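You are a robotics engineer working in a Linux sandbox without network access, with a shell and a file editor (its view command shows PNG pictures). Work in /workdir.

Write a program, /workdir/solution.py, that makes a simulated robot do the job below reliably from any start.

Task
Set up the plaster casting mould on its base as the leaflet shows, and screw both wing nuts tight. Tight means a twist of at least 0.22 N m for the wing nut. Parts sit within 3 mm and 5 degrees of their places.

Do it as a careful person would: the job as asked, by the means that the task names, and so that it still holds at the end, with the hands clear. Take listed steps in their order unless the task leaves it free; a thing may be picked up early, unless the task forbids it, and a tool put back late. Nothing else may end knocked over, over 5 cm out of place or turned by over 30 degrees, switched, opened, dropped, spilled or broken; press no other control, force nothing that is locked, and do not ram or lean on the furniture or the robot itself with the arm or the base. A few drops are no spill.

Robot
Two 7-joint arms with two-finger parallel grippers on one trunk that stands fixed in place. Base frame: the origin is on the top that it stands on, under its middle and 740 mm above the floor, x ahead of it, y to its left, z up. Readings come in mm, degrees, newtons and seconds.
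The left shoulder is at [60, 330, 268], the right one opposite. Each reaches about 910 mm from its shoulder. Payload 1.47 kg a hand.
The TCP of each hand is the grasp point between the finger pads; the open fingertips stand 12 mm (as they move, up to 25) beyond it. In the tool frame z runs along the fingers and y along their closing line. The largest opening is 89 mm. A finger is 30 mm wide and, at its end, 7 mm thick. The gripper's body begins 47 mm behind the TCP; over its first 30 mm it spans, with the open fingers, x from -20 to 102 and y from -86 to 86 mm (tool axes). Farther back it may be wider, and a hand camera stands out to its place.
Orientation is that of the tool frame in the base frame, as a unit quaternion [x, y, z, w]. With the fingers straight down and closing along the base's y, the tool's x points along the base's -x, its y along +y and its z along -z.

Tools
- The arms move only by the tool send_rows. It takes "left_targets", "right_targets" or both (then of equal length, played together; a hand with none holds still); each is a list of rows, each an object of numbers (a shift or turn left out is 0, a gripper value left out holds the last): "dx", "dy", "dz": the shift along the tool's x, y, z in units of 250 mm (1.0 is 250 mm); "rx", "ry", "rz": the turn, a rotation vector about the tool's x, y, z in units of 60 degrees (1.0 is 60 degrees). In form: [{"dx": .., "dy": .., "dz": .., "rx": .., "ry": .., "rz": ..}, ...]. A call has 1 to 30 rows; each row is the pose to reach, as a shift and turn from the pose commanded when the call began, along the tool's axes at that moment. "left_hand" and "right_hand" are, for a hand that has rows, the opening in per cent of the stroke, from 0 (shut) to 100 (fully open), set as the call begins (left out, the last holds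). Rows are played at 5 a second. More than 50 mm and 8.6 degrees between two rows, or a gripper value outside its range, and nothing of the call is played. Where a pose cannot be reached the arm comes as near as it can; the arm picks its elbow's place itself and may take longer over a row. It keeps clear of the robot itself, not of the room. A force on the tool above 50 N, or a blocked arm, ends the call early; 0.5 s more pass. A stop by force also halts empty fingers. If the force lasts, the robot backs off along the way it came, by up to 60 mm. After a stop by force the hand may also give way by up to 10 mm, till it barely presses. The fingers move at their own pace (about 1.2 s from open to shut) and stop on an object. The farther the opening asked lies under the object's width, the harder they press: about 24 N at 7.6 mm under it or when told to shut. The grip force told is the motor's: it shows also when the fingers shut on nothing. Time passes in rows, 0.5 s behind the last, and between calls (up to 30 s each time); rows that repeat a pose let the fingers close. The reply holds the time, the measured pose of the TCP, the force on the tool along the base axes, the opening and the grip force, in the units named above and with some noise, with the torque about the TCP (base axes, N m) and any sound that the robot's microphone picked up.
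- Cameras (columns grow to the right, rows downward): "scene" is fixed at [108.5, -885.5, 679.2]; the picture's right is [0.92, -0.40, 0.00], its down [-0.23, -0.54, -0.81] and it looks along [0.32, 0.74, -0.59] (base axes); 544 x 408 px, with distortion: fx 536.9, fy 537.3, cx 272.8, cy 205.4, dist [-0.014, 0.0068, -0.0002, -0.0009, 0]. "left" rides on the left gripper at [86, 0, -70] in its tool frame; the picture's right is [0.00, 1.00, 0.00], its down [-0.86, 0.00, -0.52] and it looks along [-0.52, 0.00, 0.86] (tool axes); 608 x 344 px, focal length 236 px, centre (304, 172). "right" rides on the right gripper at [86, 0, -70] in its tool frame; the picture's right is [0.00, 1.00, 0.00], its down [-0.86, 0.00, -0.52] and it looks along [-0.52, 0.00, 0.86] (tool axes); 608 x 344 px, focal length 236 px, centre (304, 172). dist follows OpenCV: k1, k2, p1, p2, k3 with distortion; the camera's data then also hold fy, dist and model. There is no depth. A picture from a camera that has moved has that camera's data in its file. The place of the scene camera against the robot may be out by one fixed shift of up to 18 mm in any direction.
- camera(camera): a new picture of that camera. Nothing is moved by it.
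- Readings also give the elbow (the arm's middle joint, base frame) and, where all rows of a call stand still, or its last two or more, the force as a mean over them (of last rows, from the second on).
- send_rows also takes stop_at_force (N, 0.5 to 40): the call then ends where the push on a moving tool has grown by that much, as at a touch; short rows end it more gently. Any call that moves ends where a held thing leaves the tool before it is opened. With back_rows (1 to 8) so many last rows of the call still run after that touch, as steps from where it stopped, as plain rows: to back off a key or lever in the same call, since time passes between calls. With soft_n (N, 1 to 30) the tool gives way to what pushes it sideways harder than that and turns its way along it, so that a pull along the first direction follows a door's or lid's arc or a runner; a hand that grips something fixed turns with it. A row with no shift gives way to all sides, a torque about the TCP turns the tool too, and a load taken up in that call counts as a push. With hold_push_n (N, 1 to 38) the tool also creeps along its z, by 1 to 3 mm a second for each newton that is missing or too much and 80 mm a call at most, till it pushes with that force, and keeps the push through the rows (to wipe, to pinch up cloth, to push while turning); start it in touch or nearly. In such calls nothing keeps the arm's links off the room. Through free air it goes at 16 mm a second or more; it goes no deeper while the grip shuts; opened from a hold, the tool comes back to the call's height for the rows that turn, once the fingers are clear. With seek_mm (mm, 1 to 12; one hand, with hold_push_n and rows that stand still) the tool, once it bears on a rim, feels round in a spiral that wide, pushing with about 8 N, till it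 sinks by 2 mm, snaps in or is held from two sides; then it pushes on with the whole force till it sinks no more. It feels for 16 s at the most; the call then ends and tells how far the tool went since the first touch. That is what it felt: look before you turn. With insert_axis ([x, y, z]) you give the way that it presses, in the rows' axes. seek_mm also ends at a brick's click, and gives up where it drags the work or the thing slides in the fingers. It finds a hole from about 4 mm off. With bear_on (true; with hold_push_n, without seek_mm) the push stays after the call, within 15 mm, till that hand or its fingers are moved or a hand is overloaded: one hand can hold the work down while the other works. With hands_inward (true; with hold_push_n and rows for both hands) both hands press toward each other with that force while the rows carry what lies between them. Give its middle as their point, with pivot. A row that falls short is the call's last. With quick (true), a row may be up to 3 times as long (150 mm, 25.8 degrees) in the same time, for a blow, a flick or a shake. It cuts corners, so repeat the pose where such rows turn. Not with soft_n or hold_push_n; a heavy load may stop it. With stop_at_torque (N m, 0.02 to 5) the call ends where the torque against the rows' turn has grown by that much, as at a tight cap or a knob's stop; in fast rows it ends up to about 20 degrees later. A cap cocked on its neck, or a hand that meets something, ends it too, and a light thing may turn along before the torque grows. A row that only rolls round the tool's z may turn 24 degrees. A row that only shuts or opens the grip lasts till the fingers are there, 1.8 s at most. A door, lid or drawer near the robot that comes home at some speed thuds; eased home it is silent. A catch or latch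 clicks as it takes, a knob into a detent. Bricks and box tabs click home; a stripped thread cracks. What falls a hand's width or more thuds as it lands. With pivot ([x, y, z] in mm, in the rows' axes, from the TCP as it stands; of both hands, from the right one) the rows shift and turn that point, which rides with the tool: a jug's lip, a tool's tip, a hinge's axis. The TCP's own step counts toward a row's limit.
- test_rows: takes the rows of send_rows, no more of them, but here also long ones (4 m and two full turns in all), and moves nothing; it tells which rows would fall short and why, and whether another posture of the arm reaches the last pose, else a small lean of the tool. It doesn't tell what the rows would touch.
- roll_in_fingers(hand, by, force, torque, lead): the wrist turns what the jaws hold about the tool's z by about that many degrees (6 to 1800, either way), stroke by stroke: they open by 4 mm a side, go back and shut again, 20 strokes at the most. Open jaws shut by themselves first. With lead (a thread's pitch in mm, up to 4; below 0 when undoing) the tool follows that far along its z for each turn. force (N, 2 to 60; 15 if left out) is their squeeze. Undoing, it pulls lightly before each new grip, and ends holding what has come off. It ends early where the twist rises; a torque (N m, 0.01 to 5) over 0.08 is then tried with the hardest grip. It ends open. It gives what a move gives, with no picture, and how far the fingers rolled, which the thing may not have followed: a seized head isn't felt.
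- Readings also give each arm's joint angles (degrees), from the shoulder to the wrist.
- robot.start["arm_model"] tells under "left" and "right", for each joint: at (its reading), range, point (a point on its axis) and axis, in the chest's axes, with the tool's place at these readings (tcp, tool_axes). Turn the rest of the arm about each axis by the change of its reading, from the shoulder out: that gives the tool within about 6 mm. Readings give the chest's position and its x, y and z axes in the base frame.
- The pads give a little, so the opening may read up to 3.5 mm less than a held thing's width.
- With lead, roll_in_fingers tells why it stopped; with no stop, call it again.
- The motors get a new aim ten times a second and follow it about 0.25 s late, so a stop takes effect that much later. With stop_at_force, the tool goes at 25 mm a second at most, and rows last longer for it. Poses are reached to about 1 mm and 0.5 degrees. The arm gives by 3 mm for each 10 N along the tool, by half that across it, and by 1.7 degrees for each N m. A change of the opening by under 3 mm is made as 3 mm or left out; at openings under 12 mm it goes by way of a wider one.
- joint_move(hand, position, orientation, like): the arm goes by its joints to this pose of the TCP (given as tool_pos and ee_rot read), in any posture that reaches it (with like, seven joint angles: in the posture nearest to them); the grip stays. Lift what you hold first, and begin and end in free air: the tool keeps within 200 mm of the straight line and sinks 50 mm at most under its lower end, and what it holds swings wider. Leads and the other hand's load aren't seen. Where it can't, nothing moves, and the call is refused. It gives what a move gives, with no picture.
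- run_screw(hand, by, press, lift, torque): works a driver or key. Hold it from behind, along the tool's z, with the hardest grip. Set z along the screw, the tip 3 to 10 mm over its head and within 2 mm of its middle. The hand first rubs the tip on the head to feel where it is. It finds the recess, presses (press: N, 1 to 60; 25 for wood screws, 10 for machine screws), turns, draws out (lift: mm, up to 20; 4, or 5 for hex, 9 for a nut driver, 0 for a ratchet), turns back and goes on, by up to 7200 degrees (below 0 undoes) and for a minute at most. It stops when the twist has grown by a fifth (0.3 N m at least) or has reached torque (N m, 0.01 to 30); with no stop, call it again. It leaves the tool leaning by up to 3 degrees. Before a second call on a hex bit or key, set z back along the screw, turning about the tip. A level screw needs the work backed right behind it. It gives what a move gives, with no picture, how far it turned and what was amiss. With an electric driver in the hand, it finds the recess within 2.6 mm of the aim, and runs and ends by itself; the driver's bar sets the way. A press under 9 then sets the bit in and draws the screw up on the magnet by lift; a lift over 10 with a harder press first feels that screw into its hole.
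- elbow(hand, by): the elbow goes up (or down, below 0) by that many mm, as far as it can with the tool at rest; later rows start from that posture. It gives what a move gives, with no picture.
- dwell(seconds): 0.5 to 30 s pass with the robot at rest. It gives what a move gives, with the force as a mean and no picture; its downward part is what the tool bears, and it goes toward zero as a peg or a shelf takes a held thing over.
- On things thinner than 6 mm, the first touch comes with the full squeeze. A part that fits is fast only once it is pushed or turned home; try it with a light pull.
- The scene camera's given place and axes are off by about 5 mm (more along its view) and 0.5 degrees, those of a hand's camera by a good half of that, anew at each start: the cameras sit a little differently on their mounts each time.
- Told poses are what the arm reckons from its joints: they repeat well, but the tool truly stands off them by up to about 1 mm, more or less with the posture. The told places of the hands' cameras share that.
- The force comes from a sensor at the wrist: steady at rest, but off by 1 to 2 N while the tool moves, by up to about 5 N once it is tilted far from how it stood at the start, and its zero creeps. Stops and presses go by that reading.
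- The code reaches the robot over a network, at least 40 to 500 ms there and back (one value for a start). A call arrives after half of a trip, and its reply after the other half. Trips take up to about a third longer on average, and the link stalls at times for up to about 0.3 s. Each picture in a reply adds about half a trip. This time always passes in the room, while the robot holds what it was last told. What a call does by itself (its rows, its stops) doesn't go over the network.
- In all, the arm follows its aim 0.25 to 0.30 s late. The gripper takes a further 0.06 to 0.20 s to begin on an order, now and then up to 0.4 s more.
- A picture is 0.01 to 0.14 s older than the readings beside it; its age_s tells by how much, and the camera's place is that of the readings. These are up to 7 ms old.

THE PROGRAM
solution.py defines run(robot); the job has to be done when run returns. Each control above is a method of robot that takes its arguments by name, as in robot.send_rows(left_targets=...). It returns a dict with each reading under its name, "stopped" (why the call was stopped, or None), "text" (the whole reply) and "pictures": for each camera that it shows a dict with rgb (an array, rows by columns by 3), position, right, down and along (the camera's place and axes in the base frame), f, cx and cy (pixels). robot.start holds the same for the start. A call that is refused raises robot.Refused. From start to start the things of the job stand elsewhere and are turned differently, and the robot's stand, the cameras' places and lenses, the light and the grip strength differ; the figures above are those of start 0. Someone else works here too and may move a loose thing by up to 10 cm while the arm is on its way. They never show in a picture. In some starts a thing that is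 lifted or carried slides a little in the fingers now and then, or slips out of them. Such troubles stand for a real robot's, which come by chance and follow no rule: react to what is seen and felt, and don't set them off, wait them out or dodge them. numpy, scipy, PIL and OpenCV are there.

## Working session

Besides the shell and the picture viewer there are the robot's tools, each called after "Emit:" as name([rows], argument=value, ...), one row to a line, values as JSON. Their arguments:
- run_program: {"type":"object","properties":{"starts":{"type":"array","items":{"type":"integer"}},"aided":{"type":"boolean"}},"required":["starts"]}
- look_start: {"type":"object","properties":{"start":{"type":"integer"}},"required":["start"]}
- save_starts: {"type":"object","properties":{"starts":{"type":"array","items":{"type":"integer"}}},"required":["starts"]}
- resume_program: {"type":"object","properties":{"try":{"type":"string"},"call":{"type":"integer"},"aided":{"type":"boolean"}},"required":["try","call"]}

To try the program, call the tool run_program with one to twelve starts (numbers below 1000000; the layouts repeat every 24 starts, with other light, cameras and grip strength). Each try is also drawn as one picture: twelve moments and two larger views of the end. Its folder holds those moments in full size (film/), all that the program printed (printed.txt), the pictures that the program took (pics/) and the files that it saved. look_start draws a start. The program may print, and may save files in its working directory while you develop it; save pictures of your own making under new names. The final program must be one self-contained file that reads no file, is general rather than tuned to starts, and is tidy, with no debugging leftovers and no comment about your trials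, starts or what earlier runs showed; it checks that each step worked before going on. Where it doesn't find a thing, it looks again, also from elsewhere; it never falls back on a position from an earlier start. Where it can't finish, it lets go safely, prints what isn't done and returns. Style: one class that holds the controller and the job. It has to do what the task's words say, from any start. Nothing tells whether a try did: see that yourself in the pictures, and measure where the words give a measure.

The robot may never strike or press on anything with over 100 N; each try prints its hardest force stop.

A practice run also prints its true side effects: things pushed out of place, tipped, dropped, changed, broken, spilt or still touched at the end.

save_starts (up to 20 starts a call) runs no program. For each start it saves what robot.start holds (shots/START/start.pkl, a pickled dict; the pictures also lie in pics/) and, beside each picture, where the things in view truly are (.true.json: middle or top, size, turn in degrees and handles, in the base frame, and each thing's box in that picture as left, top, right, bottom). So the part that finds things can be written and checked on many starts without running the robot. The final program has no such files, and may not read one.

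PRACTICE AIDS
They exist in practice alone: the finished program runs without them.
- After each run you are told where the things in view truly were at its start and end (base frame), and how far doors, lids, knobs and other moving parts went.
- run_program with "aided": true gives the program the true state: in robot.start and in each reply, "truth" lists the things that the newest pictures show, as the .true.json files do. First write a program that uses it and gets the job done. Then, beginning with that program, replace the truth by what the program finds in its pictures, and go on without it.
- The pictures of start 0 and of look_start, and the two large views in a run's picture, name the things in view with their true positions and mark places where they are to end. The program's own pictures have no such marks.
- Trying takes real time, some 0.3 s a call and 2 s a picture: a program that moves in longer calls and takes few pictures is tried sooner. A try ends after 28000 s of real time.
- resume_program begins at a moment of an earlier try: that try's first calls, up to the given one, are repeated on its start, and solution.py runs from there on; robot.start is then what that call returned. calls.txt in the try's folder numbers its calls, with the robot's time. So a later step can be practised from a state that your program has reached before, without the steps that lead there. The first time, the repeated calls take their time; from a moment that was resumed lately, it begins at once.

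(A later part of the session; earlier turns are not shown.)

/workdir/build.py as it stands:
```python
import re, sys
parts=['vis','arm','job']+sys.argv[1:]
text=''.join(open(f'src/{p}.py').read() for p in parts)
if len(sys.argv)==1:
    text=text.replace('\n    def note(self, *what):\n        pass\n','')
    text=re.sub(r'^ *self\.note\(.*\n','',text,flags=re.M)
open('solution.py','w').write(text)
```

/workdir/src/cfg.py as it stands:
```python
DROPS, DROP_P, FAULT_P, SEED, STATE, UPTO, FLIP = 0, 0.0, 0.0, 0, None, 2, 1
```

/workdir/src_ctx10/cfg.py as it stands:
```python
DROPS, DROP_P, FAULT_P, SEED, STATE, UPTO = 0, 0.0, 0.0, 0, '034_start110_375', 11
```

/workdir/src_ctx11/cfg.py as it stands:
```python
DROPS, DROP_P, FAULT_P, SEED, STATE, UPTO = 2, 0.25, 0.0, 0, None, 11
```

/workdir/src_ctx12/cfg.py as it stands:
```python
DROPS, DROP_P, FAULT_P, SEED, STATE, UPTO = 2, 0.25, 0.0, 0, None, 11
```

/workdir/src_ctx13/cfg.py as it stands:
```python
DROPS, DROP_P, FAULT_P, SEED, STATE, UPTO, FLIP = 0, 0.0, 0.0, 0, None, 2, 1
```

Emit:
run_program(starts=[500,501,502,503,504,505,506,507,508,509,510,511])

```text
start 500: the program ran to its end; ended at 994 s after 507 calls; force stops 0; side effects: none; picture: runs/054_start500/film.png
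truly, at the start (base frame, mm): mould base middle [282.0, -174.0, 44.0], turned -79.0 degrees; pink bead mould middle [253.0, 180.0, 10.0], turned 2.0 degrees; blue dentil mould middle [283.0, 106.0, 10.0], turned -2.0 degrees; long board middle [417.0, -165.0, 31.0], turned -90.0 degrees; long board middle [457.0, -165.0, 31.0], turned -90.0 degrees; long board middle [497.0, -165.0, 31.0], turned -90.0 degrees; end board middle [280.0, -354.0, 28.0], turned 0.0 degrees; clamp block middle [220.0, -433.0, 27.0], turned -169.0 degrees; end board middle [280.0, -396.0, 28.0], turned 0.0 degrees; clamp block middle [451.0, -319.0, 27.0], turned -27.0 degrees; wing nut middle [419.0, 63.0, 8.0], turned 51.0 degrees; wing nut middle [120.0, -78.0, 8.0], turned 132.0 degrees; mould leaflet middle [624.0, -180.0, 133.0], turned -90.0 degrees
truly, at the end (base frame, mm): mould base middle [282.0, -176.0, 44.0], turned -80.0 degrees; pink bead mould middle [253.0, -181.0, 28.0], turned 100.0 degrees; blue dentil mould middle [310.0, -170.0, 28.0], turned 100.0 degrees; long board middle [225.0, -186.0, 38.0], turned 100.0 degrees; long board middle [282.0, -175.0, 38.0], turned 100.0 degrees; long board middle [339.0, -165.0, 38.0], turned 100.0 degrees; end board middle [270.0, -105.0, 40.0], turned 10.0 degrees; clamp block middle [264.0, -81.0, 45.0], turned -79.0 degrees; end board middle [295.0, -245.0, 40.0], turned 10.0 degrees; clamp block middle [299.0, -271.0, 45.0], turned 101.0 degrees; wing nut middle [262.0, -66.0, 82.0], turned -125.0 degrees; wing nut middle [302.0, -286.0, 82.0], turned -125.0 degrees; grid frame middle [363.0, 494.0, 4.0], turned -90.0 degrees; cover plate middle [447.0, 487.0, 10.0], turned -90.0 degrees; dimmer knob middle [260.0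, 240.0, 7.0], turned -90.0 degrees; switch leaflet middle [624.0, 490.0, 133.0], turned -90.0 degrees
A wing nut is tight, at 0.38 N m.
A wing nut is tight, at 0.36 N m.
The mould is set up and both wing nuts are tight.

start 501: the program ran to its end; ended at 1215 s after 549 calls; force stops 0; side effects: none; picture: runs/054_start501/film.png
truly, at the start (base frame, mm): mould base middle [254.0, -193.0, 44.0], turned -93.0 degrees; pink bead mould middle [432.0, 125.0, 10.0], turned -30.0 degrees; long board middle [417.0, -215.0, 31.0], turned -90.0 degrees; long board middle [457.0, -215.0, 31.0], turned -90.0 degrees; long board middle [497.0, -215.0, 31.0], turned -90.0 degrees; end board middle [280.0, -404.0, 28.0], turned 0.0 degrees; clamp block middle [442.0, -424.0, 27.0], turned 131.0 degrees; end board middle [280.0, -446.0, 28.0], turned 0.0 degrees; clamp block middle [346.0, -498.0, 27.0], turned 141.0 degrees; wing nut middle [386.0, -64.0, 8.0], turned -55.0 degrees; wing nut middle [280.0, 10.0, 8.0], turned -109.0 degrees; mould leaflet middle [623.0, -227.0, 133.0], turned -91.0 degrees; dimmer knob middle [320.0, 190.0, 7.0], turned -90.0 degrees; dimmer knob middle [320.0, 244.0, 7.0], turned -90.0 degrees; dimmer knob middle [260.0, 190.0, 7.0], turned -90.0 degrees
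truly, at the end (base frame, mm): mould base middle [255.0, -195.0, 44.0], turned -94.0 degrees; pink bead mould middle [227.0, -193.0, 28.0], turned 86.0 degrees; blue dentil mould middle [284.0, -197.0, 28.0], turned -94.0 degrees; long board middle [255.0, -195.0, 38.0], turned -94.0 degrees; long board middle [313.0, -199.0, 38.0], turned -94.0 degrees; long board middle [197.0, -192.0, 38.0], turned -94.0 degrees; end board middle [251.0, -266.0, 40.0], turned -4.0 degrees; clamp block middle [249.0, -292.0, 45.0], turned 87.0 degrees; end board middle [260.0, -124.0, 40.0], turned -4.0 degrees; clamp block middle [261.0, -99.0, 45.0], turned -94.0 degrees; wing nut middle [248.0, -307.0, 82.0], turned 40.0 degrees; wing nut middle [262.0, -83.0, 82.0], turned -21.0 degrees; grid frame middle [363.0, 444.0, 4.0], turned -90.0 degrees; cover plate middle [447.0, 437.0, 10.0], turned -90.0 degrees; dimmer knob middle [320.0, 244.0, 7.0], turned -90.0 degrees; dimmer knob middle [260.0, 244.0, 7.0], turned -90.0 degrees
A wing nut is tight, at 0.36 N m.
A wing nut is tight, at 0.33 N m.
The mould is set up and both wing nuts are tight.

start 502: the program ran to its end; ended at 1095 s after 533 calls; force stops 0; side effects: none; picture: runs/054_start502/film.png
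truly, at the start (base frame, mm): mould base middle [207.0, -118.0, 44.0], turned 82.0 degrees; pink bead mould middle [406.0, 243.0, 10.0], turned 63.0 degrees; blue dentil mould middle [119.0, 163.0, 10.0], turned 99.0 degrees; long board middle [417.0, -165.0, 31.0], turned -90.0 degrees; long board middle [457.0, -165.0, 31.0], turned -90.0 degrees; long board middle [497.0, -165.0, 31.0], turned -90.0 degrees; end board middle [280.0, -354.0, 28.0], turned 0.0 degrees; clamp block middle [437.0, -322.0, 27.0], turned -95.0 degrees; end board middle [280.0, -396.0, 28.0], turned 0.0 degrees; clamp block middle [393.0, -443.0, 27.0], turned -145.0 degrees; wing nut middle [399.0, 122.0, 8.0], turned 68.0 degrees; wing nut middle [378.0, 4.0, 8.0], turned -150.0 degrees; mould leaflet middle [615.0, -155.0, 133.0], turned -90.0 degrees; dimmer knob middle [320.0, 240.0, 7.0], turned -90.0 degrees; dimmer knob middle [260.0, 240.0, 7.0], turned -90.0 degrees
truly, at the end (base frame, mm): mould base middle [208.0, -119.0, 44.0], turned 82.0 degrees; pink bead mould middle [179.0, -114.0, 28.0], turned -98.0 degrees; blue dentil mould middle [236.0, -123.0, 28.0], turned -98.0 degrees; long board middle [150.0, -110.0, 38.0], turned -98.0 degrees; long board middle [208.0, -118.0, 38.0], turned -98.0 degrees; long board middle [265.0, -127.0, 38.0], turned 82.0 degrees; end board middle [217.0, -48.0, 40.0], turned 172.0 degrees; clamp block middle [194.0, -215.0, 45.0], turned 83.0 degrees; end board middle [198.0, -188.0, 40.0], turned -8.0 degrees; clamp block middle [222.0, -24.0, 45.0], turned -99.0 degrees; wing nut middle [192.0, -230.0, 82.0], turned -78.0 degrees; wing nut middle [224.0, -8.0, 82.0], turned -82.0 degrees; cover plate middle [447.0, 487.0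, 10.0], turned -90.0 degrees; switch leaflet middle [624.0, 490.0, 133.0], turned -90.0 degrees; dimmer module middle [225.0, 702.0, 22.0], turned -90.0 degrees
A wing nut is tight, at 0.38 N m.
A wing nut is tight, at 0.32 N m.
The mould is set up and both wing nuts are tight.

start 503: the program ran to its end; ended at 997 s after 506 calls; force stops 0; side effects: none; picture: runs/054_start503/film.png
truly, at the start (base frame, mm): mould base middle [246.0, -102.0, 44.0], turned 164.0 degrees; pink bead mould middle [171.0, 94.0, 10.0], turned 30.0 degrees; blue dentil mould middle [438.0, 236.0, 10.0], turned 176.0 degrees; long board middle [417.0, -115.0, 31.0], turned -90.0 degrees; long board middle [457.0, -115.0, 31.0], turned -90.0 degrees; long board middle [497.0, -115.0, 31.0], turned -90.0 degrees; end board middle [280.0, -304.0, 28.0], turned 0.0 degrees; clamp block middle [481.0, -284.0, 27.0], turned 94.0 degrees; end board middle [280.0, -346.0, 28.0], turned 0.0 degrees; clamp block middle [461.0, -369.0, 27.0], turned 106.0 degrees; wing nut middle [482.0, 109.0, 8.0], turned -86.0 degrees; wing nut middle [426.0, 76.0, 8.0], turned -12.0 degrees; mould leaflet middle [625.0, -108.0, 133.0], turned -90.0 degrees
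truly, at the end (base frame, mm): mould base middle [245.0, -103.0, 44.0], turned 164.0 degrees; pink bead mould middle [237.0, -132.0, 28.0], turned -16.0 degrees; blue dentil mould middle [253.0, -76.0, 28.0], turned 164.0 degrees; long board middle [261.0, -48.0, 38.0], turned -16.0 degrees; long board middle [229.0, -159.0, 38.0], turned 164.0 degrees; long board middle [245.0, -103.0, 38.0], turned -16.0 degrees; end board middle [312.0, -123.0, 40.0], turned -106.0 degrees; clamp block middle [152.0, -76.0, 45.0], turned -16.0 degrees; end board middle [178.0, -83.0, 40.0], turned 74.0 degrees; clamp block middle [337.0, -130.0, 45.0], turned 163.0 degrees; wing nut middle [353.0, -135.0, 82.0], turned 61.0 degrees; wing nut middle [138.0, -72.0, 82.0], turned 166.0 degrees; dimmer knob middle [260.0, 290.0, 7.0], turned -90.0 degrees; switch leaflet middle [624.0, 540.0, 133.0], turned -90.0 degrees
A wing nut is tight, at 0.36 N m.
A wing nut is tight, at 0.37 N m.
The mould is set up and both wing nuts are tight.

start 504: the program ran to its end; ended at 1273 s after 569 calls; force stops 0; side effects: none; picture: runs/054_start504/film.png
truly, at the start (base frame, mm): mould base middle [244.0, -127.0, 44.0], turned -79.0 degrees; pink bead mould middle [373.0, 98.0, 10.0], turned 2.0 degrees; blue dentil mould middle [120.0, 146.0, 10.0], turned -155.0 degrees; long board middle [417.0, -115.0, 31.0], turned -90.0 degrees; long board middle [457.0, -115.0, 31.0], turned -90.0 degrees; long board middle [497.0, -115.0, 31.0], turned -90.0 degrees; end board middle [280.0, -304.0, 28.0], turned 0.0 degrees; clamp block middle [469.0, -309.0, 27.0], turned -38.0 degrees; end board middle [280.0, -346.0, 28.0], turned 0.0 degrees; clamp block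 middle [443.0, -389.0, 27.0], turned -8.0 degrees; wing nut middle [448.0, 172.0, 8.0], turned 73.0 degrees; wing nut middle [522.0, 135.0, 8.0], turned 73.0 degrees; mould leaflet middle [623.0, -126.0, 133.0], turned -90.0 degrees
truly, at the end (base frame, mm): mould base middle [243.0, -128.0, 44.0], turned -79.0 degrees; pink bead mould middle [215.0, -134.0, 28.0], turned -79.0 degrees; blue dentil mould middle [272.0, -123.0, 28.0], turned 101.0 degrees; long board middle [243.0, -128.0, 38.0], turned 101.0 degrees; long board middle [186.0, -139.0, 38.0], turned -79.0 degrees; long board middle [300.0, -117.0, 38.0], turned 101.0 degrees; end board middle [257.0, -197.0, 40.0], turned 11.0 degrees; clamp block middle [225.0, -33.0, 45.0], turned -78.0 degrees; end board middle [230.0, -58.0, 40.0], turned 11.0 degrees; clamp block middle [262.0, -223.0, 45.0], turned 100.0 degrees; wing nut middle [264.0, -238.0, 82.0], turned 58.0 degrees; wing nut middle [222.0, -18.0, 82.0], turned -8.0 degrees; dimmer knob middle [320.0, 344.0, 7.0], turned -90.0 degrees; dimmer knob middle [260.0, 344.0, 7.0], turned -90.0 degrees; dimmer knob middle [320.0, 290.0, 7.0], turned -90.0 degrees; dimmer knob middle [260.0, 290.0, 7.0], turned -90.0 degrees
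A wing nut is tight, at 0.37 N m.
Setback: the wing nut is not where it was
A wing nut is tight, at 0.38 N m.
The mould is set up and both wing nuts are tight.

start 505: the program ran to its end; ended at 1136 s after 550 calls; force stops 0; side effects: none; picture: runs/054_start505/film.png
truly, at the start (base frame, mm): mould base middle [209.0, -118.0, 44.0], turned 14.0 degrees; pink bead mould middle [404.0, 217.0, 10.0], turned -93.0 degrees; long board middle [417.0, -115.0, 31.0], turned -90.0 degrees; long board middle [457.0, -115.0, 31.0], turned -90.0 degrees; long board middle [497.0, -115.0, 31.0], turned -90.0 degrees; end board middle [280.0, -304.0, 28.0], turned 0.0 degrees; clamp block middle [345.0, -404.0, 27.0], turned 148.0 degrees; end board middle [280.0, -346.0, 28.0], turned 0.0 degrees; clamp block middle [520.0, -378.0, 27.0], turned -121.0 degrees; wing nut middle [445.0, 72.0, 8.0], turned -58.0 degrees; wing nut middle [387.0, 34.0, 8.0], turned 163.0 degrees; mould leaflet middle [624.0, -115.0, 133.0], turned -90.0 degrees
truly, at the end (base frame, mm): mould base middle [211.0, -118.0, 44.0], turned 14.0 degrees; pink bead mould middle [205.0, -91.0, 28.0], turned 14.0 degrees; blue dentil mould middle [219.0, -147.0, 28.0], turned -166.0 degrees; long board middle [225.0, -175.0, 38.0], turned 14.0 degrees; long board middle [197.0, -62.0, 38.0], turned 14.0 degrees; long board middle [211.0, -119.0, 38.0], turned -166.0 degrees; end board middle [143.0, -135.0, 40.0], turned 104.0 degrees; clamp block middle [117.0, -141.0, 45.0], turned 15.0 degrees; end board middle [280.0, -102.0, 40.0], turned -76.0 degrees; clamp block middle [305.0, -95.0, 45.0], turned -166.0 degrees; wing nut middle [320.0, -92.0, 82.0],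 turned 151.0 degrees; wing nut middle [102.0, -145.0, 82.0], turned 96.0 degrees; dimmer knob middle [320.0, 344.0, 7.0], turned -90.0 degrees; dimmer knob middle [320.0, 290.0, 7.0], turned -90.0 degrees; grid frame middle [363.0, 544.0, 4.0], turned -90.0 degrees; cover plate middle [447.0, 537.0, 10.0], turned -90.0 degrees
A wing nut is tight, at 0.32 N m.
Setback: the wing nut slipped out of the fingers
A wing nut is tight, at 0.40 N m.
The mould is set up and both wing nuts are tight.

start 506: the program ran to its end; ended at 1208 s after 532 calls; force stops 0; side effects: none; picture: runs/054_start506/film.png
truly, at the start (base frame, mm): mould base middle [239.0, -112.0, 44.0], turned -88.0 degrees; pink bead mould middle [234.0, 81.0, 10.0], turned -7.0 degrees; blue dentil mould middle [376.0, 188.0, 10.0], turned -27.0 degrees; long board middle [417.0, -115.0, 31.0], turned -90.0 degrees; long board middle [457.0, -115.0, 31.0], turned -90.0 degrees; long board middle [497.0, -115.0, 31.0], turned -90.0 degrees; end board middle [280.0, -304.0, 28.0], turned 0.0 degrees; clamp block middle [407.0, -257.0, 27.0], turned 99.0 degrees; end board middle [280.0, -346.0, 28.0], turned 0.0 degrees; clamp block middle [409.0, -348.0, 27.0], turned -13.0 degrees; wing nut middle [397.0, 90.0, 8.0], turned -115.0 degrees; wing nut middle [480.0, 38.0, 8.0], turned -23.0 degrees; mould leaflet middle [626.0, -124.0, 133.0], turned -90.0 degrees; dimmer knob middle [320.0, 290.0, 7.0], turned -90.0 degrees
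truly, at the end (base frame, mm): mould base middle [239.0, -112.0, 44.0], turned -89.0 degrees; pink bead mould middle [211.0, -113.0, 28.0], turned -89.0 degrees; blue dentil mould middle [268.0, -112.0, 28.0], turned -89.0 degrees; long board middle [297.0, -111.0, 38.0], turned 91.0 degrees; long board middle [181.0, -113.0, 38.0], turned -89.0 degrees; long board middle [239.0, -112.0, 38.0], turned 91.0 degrees; end board middle [240.0, -183.0, 40.0], turned 1.0 degrees; clamp block middle [241.0, -209.0, 45.0], turned 91.0 degrees; end board middle [238.0, -41.0, 40.0], turned 1.0 degrees; clamp block middle [237.0, -16.0, 45.0], turned -89.0 degrees; wing nut middle [241.0, -224.0, 82.0], turned 47.0 degrees; wing nut middle [237.0, 0.0, 82.0], turned 104.0 degrees; dimmer knob middle [320.0, 344.0, 7.0], turned -90.0 degrees; dimmer knob middle [260.0, 344.0, 7.0], turned -90.0 degrees; dimmer knob middle [320.0, 290.0, 7.0], turned -90.0 degrees; dimmer knob middle [260.0, 290.0, 7.0], turned -90.0 degrees
A wing nut is tight, at 0.32 N m.
A wing nut is tight, at 0.35 N m.
The mould is set up and both wing nuts are tight.

start 507: the program ran to its end; ended at 1140 s after 523 calls; force stops 0; side effects: none; picture: runs/054_start507/film.png
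truly, at the start (base frame, mm): mould base middle [257.0, -120.0, 44.0], turned -175.0 degrees; pink bead mould middle [176.0, 112.0, 10.0], turned 169.0 degrees; blue dentil mould middle [191.0, 204.0, 10.0], turned 175.0 degrees; long board middle [417.0, -115.0, 31.0], turned -90.0 degrees; long board middle [457.0, -115.0, 31.0], turned -90.0 degrees; long board middle [497.0, -115.0, 31.0], turned -90.0 degrees; end board middle [280.0, -304.0, 28.0], turned 0.0 degrees; clamp block middle [222.0, -261.0, 27.0], turned -18.0 degrees; end board middle [280.0, -346.0, 28.0], turned 0.0 degrees; clamp block middle [399.0, -347.0, 27.0], turned 78.0 degrees; wing nut middle [428.0, 54.0, 8.0], turned -83.0 degrees; wing nut middle [430.0, 189.0, 8.0], turned 146.0 degrees; mould leaflet middle [624.0, -115.0, 133.0], turned -90.0 degrees
truly, at the end (base frame, mm): mould base middle [257.0, -121.0, 44.0], turned -176.0 degrees; pink bead mould middle [254.0, -92.0, 28.0], turned -176.0 degrees; blue dentil mould middle [259.0, -150.0, 28.0], turned -176.0 degrees; long board middle [261.0, -179.0, 38.0], turned 4.0 degrees; long board middle [257.0, -121.0, 38.0], turned -176.0 degrees; long board middle [253.0, -63.0, 38.0], turned 4.0 degrees; end board middle [186.0, -126.0, 40.0], turned 94.0 degrees; clamp block middle [353.0, -115.0, 45.0], turned -176.0 degrees; end board middle [328.0, -116.0, 40.0], turned -86.0 degrees; clamp block middle [160.0, -128.0, 45.0], turned 5.0 degrees; wing nut middle [368.0, -113.0, 82.0], turned 139.0 degrees; wing nut middle [145.0, -129.0, 82.0], turned 81.0 degrees; dimmer knob middle [320.0, 290.0, 7.0], turned -90.0 degrees; switch leaflet middle [624.0, 540.0, 133.0], turned -90.0 degrees
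A wing nut is tight, at 0.33 N m.
A wing nut is tight, at 0.36 N m.
The mould is set up and both wing nuts are tight.

start 508: the program ran to its end; ended at 1178 s after 529 calls; force stops 0; side effects: none; picture: runs/054_start508/film.png
truly, at the start (base frame, mm): mould base middle [208.0, -146.0, 44.0], turned -14.0 degrees; pink bead mould middle [283.0, 46.0, 10.0], turned -23.0 degrees; blue dentil mould middle [168.0, 244.0, 10.0], turned -173.0 degrees; long board middle [417.0, -115.0, 31.0], turned -90.0 degrees; long board middle [457.0, -115.0, 31.0], turned -90.0 degrees; long board middle [497.0, -115.0, 31.0], turned -90.0 degrees; end board middle [280.0, -304.0, 28.0], turned 0.0 degrees; clamp block middle [424.0, -310.0, 27.0], turned -22.0 degrees; end board middle [280.0, -346.0, 28.0], turned 0.0 degrees; clamp block middle [484.0, -392.0, 27.0], turned 145.0 degrees; wing nut middle [473.0, 22.0, 8.0], turned -83.0 degrees; wing nut middle [425.0, 144.0, 8.0], turned -178.0 degrees; mould leaflet middle [624.0, -115.0, 133.0], turned -90.0 degrees
truly, at the end (base frame, mm): mould base middle [214.0, -148.0, 44.0], turned -15.0 degrees; pink bead mould middle [207.0, -175.0, 28.0], turned 165.0 degrees; blue dentil mould middle [222.0, -119.0, 28.0], turned 165.0 degrees; long board middle [200.0, -203.0, 38.0], turned 165.0 degrees; long board middle [230.0, -91.0, 38.0], turned -15.0 degrees; long board middle [215.0, -147.0, 38.0], turned 165.0 degrees; end board middle [282.0, -165.0, 40.0], turned 75.0 degrees; clamp block middle [121.0, -123.0, 45.0], turned -15.0 degrees; end board middle [147.0, -129.0, 40.0], turned 75.0 degrees; clamp block middle [308.0, -172.0, 45.0], turned 165.0 degrees; wing nut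 middle [106.0, -119.0, 82.0], turned -55.0 degrees; wing nut middle [322.0, -177.0, 82.0], turned -58.0 degrees; dimmer knob middle [320.0, 344.0, 7.0], turned -90.0 degrees; dimmer knob middle [260.0, 344.0, 7.0], turned -90.0 degrees; dimmer knob middle [260.0, 290.0, 7.0], turned -90.0 degrees; grid frame middle [363.0, 544.0, 4.0], turned -90.0 degrees
A wing nut is tight, at 0.38 N m.
Setback: no grip on the wing nut is within reach
A wing nut is tight, at 0.36 N m.
The mould is set up and both wing nuts are tight.

start 509: the program ran to its end; ended at 2115 s after 1325 calls; force stops 0; side effects: none; picture: runs/054_start509/film.png
truly, at the start (base frame, mm): mould base middle [235.0, -200.0, 44.0], turned -88.0 degrees; pink bead mould middle [363.0, -12.0, 10.0], turned -6.0 degrees; blue dentil mould middle [129.0, 84.0, 10.0], turned 176.0 degrees; long board middle [417.0, -215.0, 31.0], turned -90.0 degrees; long board middle [457.0, -215.0, 31.0], turned -90.0 degrees; long board middle [497.0, -215.0, 31.0], turned -90.0 degrees; end board middle [280.0, -404.0, 28.0], turned 0.0 degrees; clamp block middle [390.0, -363.0, 27.0], turned 96.0 degrees; end board middle [280.0, -446.0, 28.0], turned 0.0 degrees; clamp block middle [461.0, -434.0, 27.0], turned 93.0 degrees; wing nut middle [489.0, -59.0, 8.0], turned 47.0 degrees; wing nut middle [372.0, -112.0, 8.0], turned -156.0 degrees; mould leaflet middle [627.0, -222.0, 133.0], turned -90.0 degrees
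truly, at the end (base frame, mm): mould base middle [234.0, -203.0, 44.0], turned -89.0 degrees; pink bead mould middle [206.0, -203.0, 28.0], turned -89.0 degrees; blue dentil mould middle [264.0, -202.0, 28.0], turned 91.0 degrees; long board middle [235.0, -202.0, 38.0], turned 91.0 degrees; long board middle [177.0, -203.0, 38.0], turned -89.0 degrees; long board middle [293.0, -201.0, 38.0], turned 91.0 degrees; end board middle [234.0, -131.0, 40.0], turned 1.0 degrees; clamp block middle [233.0, -106.0, 45.0], turned -89.0 degrees; end board middle [236.0, -273.0, 40.0], turned 1.0 degrees; clamp block middle [237.0, -299.0, 45.0], turned 91.0 degrees; wing nut middle [232.0, -91.0, 82.0], turned -13.0 degrees; wing nut middle [237.0, -315.0, 82.0], turned -70.0 degrees; switch leaflet middle [624.0, 440.0, 133.0], turned -90.0 degrees
Setback: the wing nut doesn't get tight
Setback: the wing nut doesn't get tight
A wing nut is tight, at 0.36 N m.
A wing nut is tight, at 0.38 N m.
The mould is set up and both wing nuts are tight.

start 510: the program ran to its end; ended at 1024 s after 520 calls; force stops 0; side effects: none; picture: runs/054_start510/film.png
truly, at the start (base frame, mm): mould base middle [224.0, -51.0, 44.0], turned -22.0 degrees; pink bead mould middle [307.0, 238.0, 10.0], turned -2.0 degrees; blue dentil mould middle [175.0, 136.0, 10.0], turned -13.0 degrees; long board middle [417.0, -115.0, 31.0], turned -90.0 degrees; long board middle [457.0, -115.0, 31.0], turned -90.0 degrees; long board middle [497.0, -115.0, 31.0], turned -90.0 degrees; end board middle [280.0, -304.0, 28.0], turned 0.0 degrees; clamp block middle [445.0, -315.0, 27.0], turned 48.0 degrees; end board middle [280.0, -346.0, 28.0], turned 0.0 degrees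; clamp block middle [192.0, -254.0, 27.0], turned 23.0 degrees; wing nut middle [473.0, 96.0, 8.0], turned -147.0 degrees; wing nut middle [344.0, -223.0, 8.0], turned 169.0 degrees; mould leaflet middle [621.0, -95.0, 133.0], turned -90.0 degrees
truly, at the end (base frame, mm): mould base middle [221.0, -52.0, 44.0], turned -23.0 degrees; pink bead mould middle [209.0, -78.0, 28.0], turned 157.0 degrees; blue dentil mould middle [231.0, -25.0, 28.0], turned 157.0 degrees; long board middle [198.0, -105.0, 38.0], turned 157.0 degrees; long board middle [243.0, 2.0, 38.0], turned -23.0 degrees; long board middle [220.0, -51.0, 38.0], turned -23.0 degrees; end board middle [285.0, -79.0, 40.0], turned -113.0 degrees; clamp block middle [310.0, -89.0, 45.0], turned 157.0 degrees; end board middle [156.0, -24.0, 40.0], turned 67.0 degrees; clamp block middle [132.0, -14.0, 45.0], turned -24.0 degrees; wing nut middle [324.0, -95.0, 82.0], turned 49.0 degrees; wing nut middle [117.0, -8.0, 82.0], turned 81.0 degrees; dimmer knob middle [260.0, 344.0, 7.0], turned -90.0 degrees; dimmer knob middle [320.0, 290.0, 7.0], turned -90.0 degrees; dimmer knob middle [260.0, 290.0, 7.0], turned -90.0 degrees; cover plate middle [447.0, 537.0, 10.0], turned -90.0 degrees
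A wing nut is tight, at 0.38 N m.
A wing nut is tight, at 0.36 N m.
The mould is set up and both wing nuts are tight.

start 511: the program ran to its end; ended at 1135 s after 602 calls; force stops 0; side effects: none; picture: runs/054_start511/film.png
truly, at the start (base frame, mm): mould base middle [237.0, -166.0, 44.0], turned -87.0 degrees; pink bead mould middle [228.0, 21.0, 10.0], turned -3.0 degrees; blue dentil mould middle [179.0, 141.0, 10.0], turned -80.0 degrees; long board middle [417.0, -165.0, 31.0], turned -90.0 degrees; long board middle [457.0, -165.0, 31.0], turned -90.0 degrees; long board middle [497.0, -165.0, 31.0], turned -90.0 degrees; end board middle [280.0, -354.0, 28.0], turned 0.0 degrees; clamp block middle [423.0, -338.0, 27.0], turned 114.0 degrees; end board middle [280.0, -396.0, 28.0], turned 0.0 degrees; clamp block middle [478.0, -443.0, 27.0], turned 57.0 degrees; wing nut middle [370.0, -45.0, 8.0], turned -124.0 degrees; wing nut middle [383.0, 119.0, 8.0], turned 153.0 degrees; mould leaflet middle [618.0, -155.0, 133.0], turned -91.0 degrees; dimmer knob middle [320.0, 240.0, 7.0], turned -90.0 degrees; dimmer knob middle [260.0, 240.0, 7.0], turned -90.0 degrees; dimmer knob middle [320.0, 294.0, 7.0], turned -90.0 degrees
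truly, at the end (base frame, mm): mould base middle [237.0, -166.0, 44.0], turned -87.0 degrees; pink bead mould middle [208.0, -167.0, 28.0], turned -87.0 degrees; blue dentil mould middle [266.0, -164.0, 28.0], turned 93.0 degrees; long board middle [237.0, -165.0, 38.0], turned -87.0 degrees; long board middle [295.0, -163.0, 38.0], turned -87.0 degrees; long board middle [179.0, -168.0, 38.0], turned 93.0 degrees; end board middle [234.0, -95.0, 40.0], turned 3.0 degrees; clamp block middle [242.0, -262.0, 45.0], turned 92.0 degrees; end board middle [240.0, -235.0, 40.0], turned 3.0 degrees; clamp block middle [232.0, -69.0, 45.0], turned -87.0 degrees; wing nut middle [242.0, -278.0, 82.0], turned -129.0 degrees; wing nut middle [231.0, -54.0, 82.0], turned -75.0 degrees; dimmer knob middle [320.0, 294.0, 7.0], turned -90.0 degrees; dimmer knob middle [260.0, 294.0, 7.0], turned -90.0 degrees; grid frame middle [363.0, 494.0, 4.0], turned -90.0 degrees; cover plate middle [447.0, 487.0, 10.0], turned -90.0 degrees
Setback: the wing nut can't be brought to its place
Setback: the wing nut can't be brought to its place
A wing nut is tight, at 0.37 N m.
A wing nut is tight, at 0.36 N m.
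The mould is set up and both wing nuts are tight.
```

```bash
cd /workdir; cat runs/054_start509/printed.txt; wc -l runs/054_start509/calls.txt; awk '{print $1,$2,$4}' runs/054_start509/calls.txt | awk '{ if ($3!=p) {if(p)print s" x"c; s=$0; c=0; p=$3}; c++} END{print s" x"c}' | awk '$1>300' | tr '\n' ';' | cut -c1-6000; ls runs/054_start509/pics | tail -60 | grep png | tr '\n' ' '
```

```text
Setback: the wing nut doesn't get tight
Setback: the wing nut doesn't get tight
A wing nut is tight, at 0.36 N m.
A wing nut is tight, at 0.38 N m.
The mould is set up and both wing nuts are tight.
1319 runs/054_start509/calls.txt
301 669.2 joint_move x1;302 669.3 test_rows x1;303 669.5 camera x1;304 675.4 send_rows x1;305 675.5 camera x1;306 677.9 send_rows x5;311 690.8 joint_move x1;312 690.9 test_rows x1;313 691.0 camera x1;314 694.3 joint_move x1;315 694.4 test_rows x1;316 694.5 camera x1;317 702.6 send_rows x1;318 702.7 camera x1;319 705.1 send_rows x4;323 715.4 joint_move x1;324 715.5 test_rows x1;325 715.6 camera x1;326 721.1 send_rows x1;327 721.3 camera x1;328 724.3 send_rows x8;336 739.5 dwell x4;340 743.9 send_rows x1;341 745.5 dwell x4;345 749.8 send_rows x1;346 751.5 dwell x4;350 755.8 send_rows x1;351 757.5 dwell x4;355 761.8 send_rows x1;356 763.5 dwell x4;360 767.8 send_rows x1;361 769.4 dwell x4;365 773.8 send_rows x1;366 775.4 dwell x4;370 779.8 send_rows x2;372 782.3 dwell x4;376 786.7 send_rows x1;377 788.3 dwell x4;381 792.7 send_rows x1;382 794.3 dwell x4;386 798.7 send_rows x1;387 800.3 dwell x4;391 804.7 send_rows x1;392 806.3 dwell x4;396 810.7 send_rows x1;397 812.3 dwell x4;401 816.7 send_rows x1;402 818.3 dwell x4;406 822.7 send_rows x2;408 825.2 dwell x4;412 829.6 send_rows x1;413 831.2 dwell x4;417 835.6 send_rows x1;418 837.2 dwell x4;422 841.6 send_rows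 x1;423 843.2 dwell x4;427 847.6 send_rows x1;428 849.2 dwell x4;432 853.6 send_rows x1;433 855.2 dwell x4;437 859.6 send_rows x1;438 861.2 dwell x4;442 865.6 send_rows x6;448 874.8 dwell x4;452 879.2 send_rows x1;453 880.8 dwell x4;457 885.2 send_rows x1;458 886.8 dwell x4;462 891.2 send_rows x1;463 892.8 dwell x4;467 897.2 send_rows x1;468 898.8 dwell x4;472 903.2 send_rows x1;473 904.8 dwell x4;477 909.2 send_rows x1;478 910.8 dwell x4;482 915.2 send_rows x12;494 936.2 dwell x4;498 940.6 send_rows x1;499 942.2 dwell x4;503 946.6 send_rows x1;504 948.2 dwell x4;508 952.6 send_rows x1;509 954.2 dwell x4;513 958.6 send_rows x1;514 960.2 dwell x4;518 965.4 send_rows x1;519 967.0 dwell x4;523 971.4 send_rows x1;524 973.0 dwell x4;528 978.2 send_rows x17;545 1008.3 dwell x4;549 1012.7 send_rows x1;550 1014.3 dwell x4;554 1018.7 send_rows x1;555 1020.3 dwell x4;559 1024.8 send_rows x1;560 1026.4 dwell x4;564 1030.8 send_rows x1;565 1032.4 dwell x4;569 1036.8 send_rows x1;570 1038.4 dwell x4;574 1042.8 send_rows x1;575 1044.4 dwell x4;579 1048.8 send_rows x2;581 1051.3 dwell x4;585 1055.7 send_rows x1;586 1057.3 dwell x4;590 1061.7 send_rows x1;591 1063.3 dwell x4;595 1067.7 send_rows x1;596 1069.3 dwell x4;600 1073.7 send_rows x1;601 1075.3 dwell x4;605 1079.7 send_rows x1;606 1081.3 dwell x4;610 1085.7 send_rows x1;611 1087.4 dwell x4;615 1091.9 send_rows x7;622 1105.2 joint_move x1;623 1106.9 send_rows x1;624 1107.0 camera x1;625 1107.9 joint_move x3;628 1111.1 camera x1;629 1112.7 joint_move x1;630 1112.8 camera x1;631 1114.6 joint_move x1;632 1114.7 camera x1;633 1116.6 joint_move x1;634 1116.7 camera x1;635 1147.4 send_rows x1;636 1150.1 joint_move x1;637 1150.2 test_rows x1;638 1150.3 camera x1;639 1155.2 send_rows x1;640 1155.3 camera x1;641 1157.5 send_rows x9;650 1178.7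 dwell x4;654 1182.9 send_rows x1;655 1184.5 dwell x4;659 1188.7 send_rows x1;660 1190.3 dwell x4;664 1194.5 send_rows x1;665 1196.1 dwell x4;669 1200.3 send_rows x1;670 1201.9 dwell x4;674 1206.1 send_rows x1;675 1207.7 dwell x4;679 1211.9 send_rows x1;680 1213.5 dwell x4;684 1217.7 send_rows x2;686 1220.2 dwell x4;690 1224.4 send_rows x1;691 1226.0 dwell x4;695 1230.2 send_rows x1;696 1231.8 dwell x4;700 1236.0 send_rows x1;701 1237.6 dwell x4;705 1241.8 send_rows x1;706 1243.4 dwell x4;710 1247.7 send_rows x1;711 1249.3 dwell x4;715 1253.5 send_rows x1;716 1255.1 dwell x4;720 1259.3 send_rows x2;722 1261.9 dwell x4;726 1266.1 send_rows x1;727 1267.7 dwell x4;731 1271.9 send_rows x1;732 1273.5 dwell x4;736 1277.7 send_rows x1;737 1279.3 dwell x4;741 1283.5 send_rows x1;742 1285.2 dwell x4;746 1289.4 send_rows x1;747 1291.0 dwell x4;751 1295.2 send_rows x1;752 1296.8 dwell x4;756 1300.9 send_rows x2;758 1303.4 dwell x4;762 1307.6 send_rows x1;763 1309.2 dwell x4;767 1313.4 send_rows x1;768 1315.0 dwell x4;772 1319.2 send_rows x1;773 1320.8 dwell x4;777 1325.0 send_rows x1;778 1326.6 dwell x4;782 1330.8 send_rows x1;783 1332.4 dwell x4;787 1336.6 send_rows x1;788 1338.2 dwell x4;792 1342.5 send_rows x2;794 1345.0 dwell x4;798 1349.2 send_rows x1;799 1350.8 dwell x4;803 1355.0 send_rows x1;804 1356.6 dwell x4;808 1360.8 send_rows x1;809 1362.5 dwell x4;813 1366.7 send_rows x1;814 1368.3 dwell x4;818 1372.5 send_rows x1;819 1374.0 dwell x4;823 1378.3 send_rows x1;824 1379.9 dwell x4;828 1384.2 send_rows x2;830 1386.7 dwell x4;834 1390.8 send_rows x1;835 1392.5 dwell x4;839 1396.7 send_rows x1;840 1398.3 dwell x4;844 1402.5 send_rows x1;845 1404.1 dwell x4;849 1408.3 send_rows x1;850 1409.9 dwell x4;854 1414.1 send_rows x1;855 1415.7 dwell x4;859 1419.9 send_rows x1;860 1421.5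 dwell x4;864 1425.8 send_rows x2;866 1428.3 dwell x4;870 1432.5 send_rows x1;871 1434.1 dwell x4;875 1438.2 send_rows x1;876 1439.8 dwell x4;880 1444.1 send_rows x1;881 1445.7 dwell x4;885 1449.9 send_rows x1;886 1451.5 dwell x4;890 1455.7 send_rows x1;891 1457.3 dwell x4;895 1461.5 send_rows x1;896 1463.1 dwell x4;900 1467.3 send_rows x2;902 1469.8 dwell x4;906 1474.0 send_rows x1;907 1475.6 dwell x4;911 1480.1 send_rows x1;912 1481.7 dwell x4;916 1485.9 send_rows x1;917 1487.5 dwell x4;921 1491.7 send_rows x1;922 1493.3 dwell x4;926 1497.5 send_rows x1;927 1499.1 dwell x4;931 1503.3 send_rows x1;932 1504.9 dwell x4;936 1509.1 send_rows x2;938 1511.6 dwell x4;942 1515.8 send_rows x1;943 1517.4 dwell x4;947 1521.6 send_rows x1;948 1523.2 dwell x4;952 1527.4 send_rows x1;953 1529.0 dwell x4;957 1533.3 send_rows x1;958 1534.9 dwell x4;962 1539.1 send_rows x1;963 1540.7 dwell x4;967 1544.8 send_rows x1;968 1546.5 dwell x4;972 1550.7 send_rows x2;974 1553.2 dwell x4;978 1557.4 send_rows x1;979 1559.0 dwell x4;983 1563.2 send_rows x1;984 1564.8 dwell x4;988 1569.0 send_rows x1;989 1570.7 dwell x4;993 1574.8 send_rows x1;994 1576.6 dwell x4;998 1580.8 send_rows x1;999 1582.4 dwell x4;1003 1586.6 send_
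267_right.png 272_right.png 274_right.png 282_right.png 284_right.png 289_right.png 295_right.png 297_right.png 304_right.png 307_right.png 315_right.png 317_right.png 325_right.png 327_right.png 335_right.png 338_right.png 345_right.png 347_right.png 356_right.png 359_right.png 361_right.png 368_right.png 370_right.png 676_right.png 680_right.png 682_right.png 684_right.png 686_right.png 690_right.png 692_right.png 
```

View /workdir/runs/054_start509/film.png

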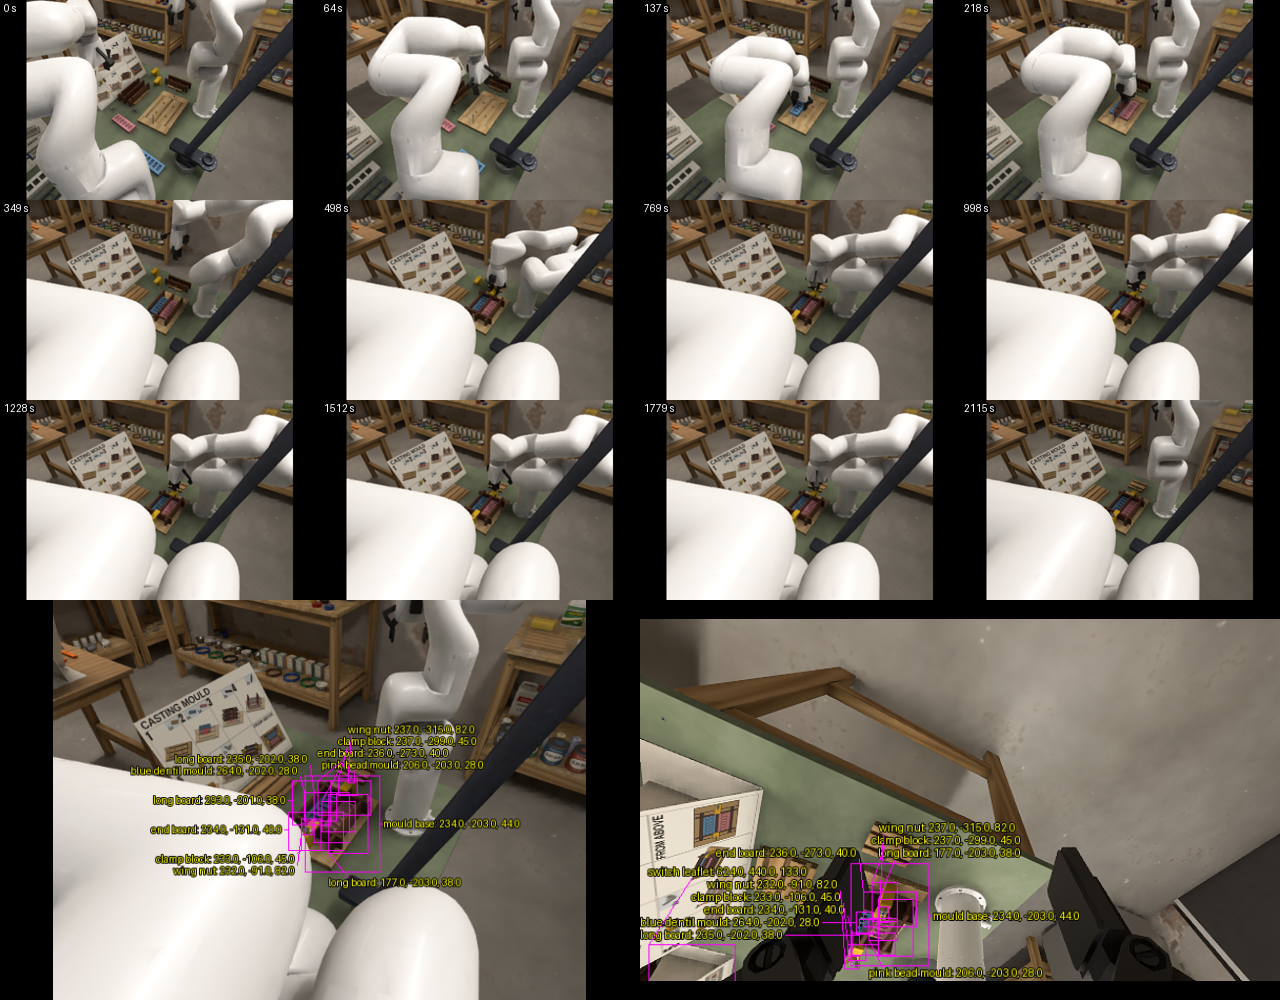

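```bash
cd /workdir; sed -n 326,341p runs/054_start509/calls.txt; cat > solution.py <<'EOF'
def run(robot):
    print(robot.start["text"])
    for _ in range(3):
        r = robot.dwell(seconds=1.0)
        print(r["right_wrist_torque"], r["right_wrist_force"])
    print(robot.test_rows(right_targets=[dict(rz=k * 0.2) for k in range(1, 16)])["text"])
    r = robot.send_rows(right_targets=[dict(rz=k * 0.2) for k in range(1, 8)], stop_at_torque=0.12)
    print(r["text"])
EOF
```

```text
326 721.1 s send_rows
327 721.3 s camera
328 724.3 s send_rows
329 726.8 s send_rows
330 730.5 s send_rows
331 732.0 s send_rows
332 734.5 s send_rows
333 735.3 s send_rows
334 737.0 s send_rows
335 737.8 s send_rows
336 739.5 s dwell
337 740.6 s dwell
338 741.7 s dwell
339 742.8 s dwell
340 743.9 s send_rows
341 745.5 s dwell
```

Emit:
resume_program(try="054_start509", call=335)

```text
start 509: the program ran to its end; ended at 742 s after 5 calls; force stops 0; side effects: cast base is still touched; cast nut1 is still touched; picture: runs/055_start509/film.png
truly, at the start (base frame, mm): mould base middle [235.0, -200.0, 44.0], turned -88.0 degrees; pink bead mould middle [363.0, -12.0, 10.0], turned -6.0 degrees; blue dentil mould middle [129.0, 84.0, 10.0], turned 176.0 degrees; long board middle [417.0, -215.0, 31.0], turned -90.0 degrees; long board middle [457.0, -215.0, 31.0], turned -90.0 degrees; long board middle [497.0, -215.0, 31.0], turned -90.0 degrees; end board middle [280.0, -404.0, 28.0], turned 0.0 degrees; clamp block middle [390.0, -363.0, 27.0], turned 96.0 degrees; end board middle [280.0, -446.0, 28.0], turned 0.0 degrees; clamp block middle [461.0, -434.0, 27.0], turned 93.0 degrees; wing nut middle [489.0, -59.0, 8.0], turned 47.0 degrees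; wing nut middle [372.0, -112.0, 8.0], turned -156.0 degrees; mould leaflet middle [627.0, -222.0, 133.0], turned -90.0 degrees
truly, at the end (base frame, mm): mould base middle [235.0, -201.0, 44.0], turned -88.0 degrees; pink bead mould middle [206.0, -203.0, 27.0], turned -88.0 degrees; blue dentil mould middle [265.0, -200.0, 27.0], turned 92.0 degrees; long board middle [236.0, -202.0, 37.0], turned 92.0 degrees; long board middle [178.0, -204.0, 37.0], turned -88.0 degrees; long board middle [294.0, -200.0, 37.0], turned 92.0 degrees; end board middle [234.0, -131.0, 40.0], turned 2.0 degrees; clamp block middle [232.0, -106.0, 45.0], turned -88.0 degrees; end board middle [239.0, -273.0, 40.0], turned 2.0 degrees; clamp block middle [240.0, -297.0, 45.0], turned 91.0 degrees; wing nut middle [410.0, 167.0, 8.0], turned 135.0 degrees; wing nut middle [248.0, -325.0, 80.0], turned -176.0 degrees; grid frame middle [363.0, 444.0, 4.0], turned -90.0 degrees; cover plate middle [447.0, 437.0, 10.0], turned -90.0 degrees; mould leaflet middle [627.0, -222.0, 133.0], turned -90.0 degrees; switch leaflet middle [624.0, 440.0, 133.0], turned -90.0 degrees
t: 735.2
left_tool_pos: [299.8, 400.4, 330.0]
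left_ee_rot: [1.0, 0.001, -0.001, 0.001]
left_wrist_force: [0.3, -0.1, 0.0]
left_wrist_torque: [0.02, 0.04, 0.0]
left_finger_gap: 23.1
left_gripper_force: 0.2
left_joint angles: [-15.9, -45.1, -0.3, 137.2, -0.2, 88.1, -16.0]
left_elbow: [-103.9, 283.9, 512.1]
right_tool_pos: [236.4, -315.2, 112.5]
right_ee_rot: [0.971, -0.24, 0.0, 0.001]
right_wrist_force: [-0.7, 1.7, 3.9]
right_wrist_torque: [-0.03, 0.02, 0.02]
right_finger_gap: 0.0
right_gripper_force: 14.7
right_joint angles: [-15.1, -67.5, 26.9, 179.4, 26.6, 68.0, 12.9]
right_elbow: [-177.9, -241.0, 423.1]
right joints allow a turn about the tool's z of: [0.0, -190.0]
chest position: [0.1, 0.1, 268.0]
chest axes: [[1.0, 0.0, 0.0], [0.0, 1.0, 0.0], [0.0, 0.0, 1.0]]
stops so far: 2
[0.0, 0.03, 0.02] [-0.7, 1.5, 3.9]
[-0.03, 0.01, 0.03] [-0.8, 1.8, 4.0]
[-0.01, 0.0, 0.02] [-0.9, 1.6, 4.0]
right hand would fall short: row 12, 13, 14, 15 (row 12: the arm would meet the robot's body; short by 0.0 mm and 8.0 degrees; another posture of the arm reaches the last pose)
t: 742.2
left_tool_pos: [299.8, 400.4, 330.0]
left_ee_rot: [1.0, 0.001, -0.001, 0.001]
left_wrist_force: [0.4, 0.0, -0.1]
left_wrist_torque: [0.01, 0.06, 0.0]
left_finger_gap: 23.1
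left_gripper_force: 0.0
left_joint angles: [-15.9, -45.1, -0.4, 137.2, -0.2, 88.1, -16.0]
left_elbow: [-103.9, 283.9, 512.1]
right_tool_pos: [236.2, -315.4, 112.5]
right_ee_rot: [-0.561, 0.828, -0.001, 0.001]
right_wrist_force: [-0.1, 0.6, 2.9]
right_wrist_torque: [-0.03, -0.02, 0.02]
right_finger_gap: 0.0
right_gripper_force: 14.9
right_joint angles: [-15.4, -67.9, 27.1, 179.5, 27.0, 68.2, 96.7]
right_elbow: [-178.1, -240.0, 422.0]
right joints allow a turn about the tool's z of: [0.0, -280.0]
chest position: [0.1, 0.1, 268.0]
chest axes: [[1.0, 0.0, 0.0], [0.0, 1.0, 0.0], [0.0, 0.0, 1.0]]
stops so far: 2
```

```bash
cd /workdir; echo "DROPS, DROP_P, FAULT_P, SEED, STATE, UPTO, FLIP = 0, 0.0, 0.0, 0, None, 11, 0" > src/cfg.py; python build.py dev cfg main; python -c "import solution"
```

```text
(no output)
```

Emit:
run_program(starts=[509,511], aided=true)

```text
start 509: the program ran to its end; ended at 1326 s after 684 calls; force stops 0; side effects: none; picture: runs/056_start509/film.png
truly, at the start (base frame, mm): mould base middle [235.0, -200.0, 44.0], turned -88.0 degrees; pink bead mould middle [363.0, -12.0, 10.0], turned -6.0 degrees; blue dentil mould middle [129.0, 84.0, 10.0], turned 176.0 degrees; long board middle [417.0, -215.0, 31.0], turned -90.0 degrees; long board middle [457.0, -215.0, 31.0], turned -90.0 degrees; long board middle [497.0, -215.0, 31.0], turned -90.0 degrees; end board middle [280.0, -404.0, 28.0], turned 0.0 degrees; clamp block middle [390.0, -363.0, 27.0], turned 96.0 degrees; end board middle [280.0, -446.0, 28.0], turned 0.0 degrees; clamp block middle [461.0, -434.0, 27.0], turned 93.0 degrees; wing nut middle [489.0, -59.0, 8.0], turned 47.0 degrees; wing nut middle [372.0, -112.0, 8.0], turned -156.0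 degrees; mould leaflet middle [627.0, -222.0, 133.0], turned -90.0 degrees
truly, at the end (base frame, mm): mould base middle [235.0, -199.0, 44.0], turned -89.0 degrees; pink bead mould middle [206.0, -199.0, 28.0], turned 91.0 degrees; blue dentil mould middle [264.0, -198.0, 28.0], turned 91.0 degrees; long board middle [236.0, -198.0, 38.0], turned 91.0 degrees; long board middle [178.0, -200.0, 38.0], turned -89.0 degrees; long board middle [294.0, -197.0, 38.0], turned -89.0 degrees; end board middle [234.0, -127.0, 40.0], turned 1.0 degrees; clamp block middle [234.0, -103.0, 45.0], turned -88.0 degrees; end board middle [237.0, -269.0, 40.0], turned 1.0 degrees; clamp block middle [237.0, -295.0, 45.0], turned 92.0 degrees; wing nut middle [233.0, -87.0, 82.0], turned -80.0 degrees; wing nut middle [238.0, -311.0, 82.0], turned 62.0 degrees; grid frame middle [363.0, 444.0, 4.0], turned -90.0 degrees; cover plate middle [447.0, 437.0, 10.0], turned -90.0 degrees; dimmer knob middle [320.0, 190.0, 7.0], turned -90.0 degrees; switch leaflet middle [624.0, 440.0, 133.0], turned -90.0 degrees
END t 1326.0 real 977 cpu 212 setbacks 3 drops 0 The mould is set up and both wing nuts are tight.

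start 511: the program ran to its end; ended at 1184 s after 615 calls; force stops 0; side effects: none; picture: runs/056_start511/film.png
truly, at the start (base frame, mm): mould base middle [237.0, -166.0, 44.0], turned -87.0 degrees; pink bead mould middle [228.0, 21.0, 10.0], turned -3.0 degrees; blue dentil mould middle [179.0, 141.0, 10.0], turned -80.0 degrees; long board middle [417.0, -165.0, 31.0], turned -90.0 degrees; long board middle [457.0, -165.0, 31.0], turned -90.0 degrees; long board middle [497.0, -165.0, 31.0], turned -90.0 degrees; end board middle [280.0, -354.0, 28.0], turned 0.0 degrees; clamp block middle [423.0, -338.0, 27.0], turned 114.0 degrees; end board middle [280.0, -396.0, 28.0], turned 0.0 degrees; clamp block middle [478.0, -443.0, 27.0], turned 57.0 degrees; wing nut middle [370.0, -45.0, 8.0], turned -124.0 degrees; wing nut middle [383.0, 119.0, 8.0], turned 153.0 degrees; mould leaflet middle [618.0, -155.0, 133.0], turned -91.0 degrees; dimmer knob middle [320.0, 240.0, 7.0], turned -90.0 degrees; dimmer knob middle [260.0, 240.0, 7.0], turned -90.0 degrees; dimmer knob middle [320.0, 294.0, 7.0], turned -90.0 degrees
truly, at the end (base frame, mm): mould base middle [237.0, -169.0, 44.0], turned -87.0 degrees; pink bead mould middle [208.0, -170.0, 28.0], turned -87.0 degrees; blue dentil mould middle [266.0, -167.0, 28.0], turned 93.0 degrees; long board middle [237.0, -169.0, 38.0], turned 93.0 degrees; long board middle [295.0, -166.0, 38.0], turned 93.0 degrees; long board middle [179.0, -172.0, 38.0], turned 93.0 degrees; end board middle [233.0, -98.0, 40.0], turned -177.0 degrees; clamp block middle [232.0, -73.0, 45.0], turned -86.0 degrees; end board middle [241.0, -239.0, 40.0], turned 3.0 degrees; clamp block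 middle [243.0, -265.0, 45.0], turned 93.0 degrees; wing nut middle [243.0, -281.0, 82.0], turned -67.0 degrees; wing nut middle [232.0, -58.0, 82.0], turned -7.0 degrees; dimmer knob middle [320.0, 294.0, 7.0], turned -90.0 degrees; dimmer knob middle [260.0, 294.0, 7.0], turned -90.0 degrees; grid frame middle [363.0, 494.0, 4.0], turned -90.0 degrees; cover plate middle [447.0, 487.0, 10.0], turned -90.0 degrees
END t 1183.7 real 837 cpu 172 setbacks 2 drops 0 The mould is set up and both wing nuts are tight.
```

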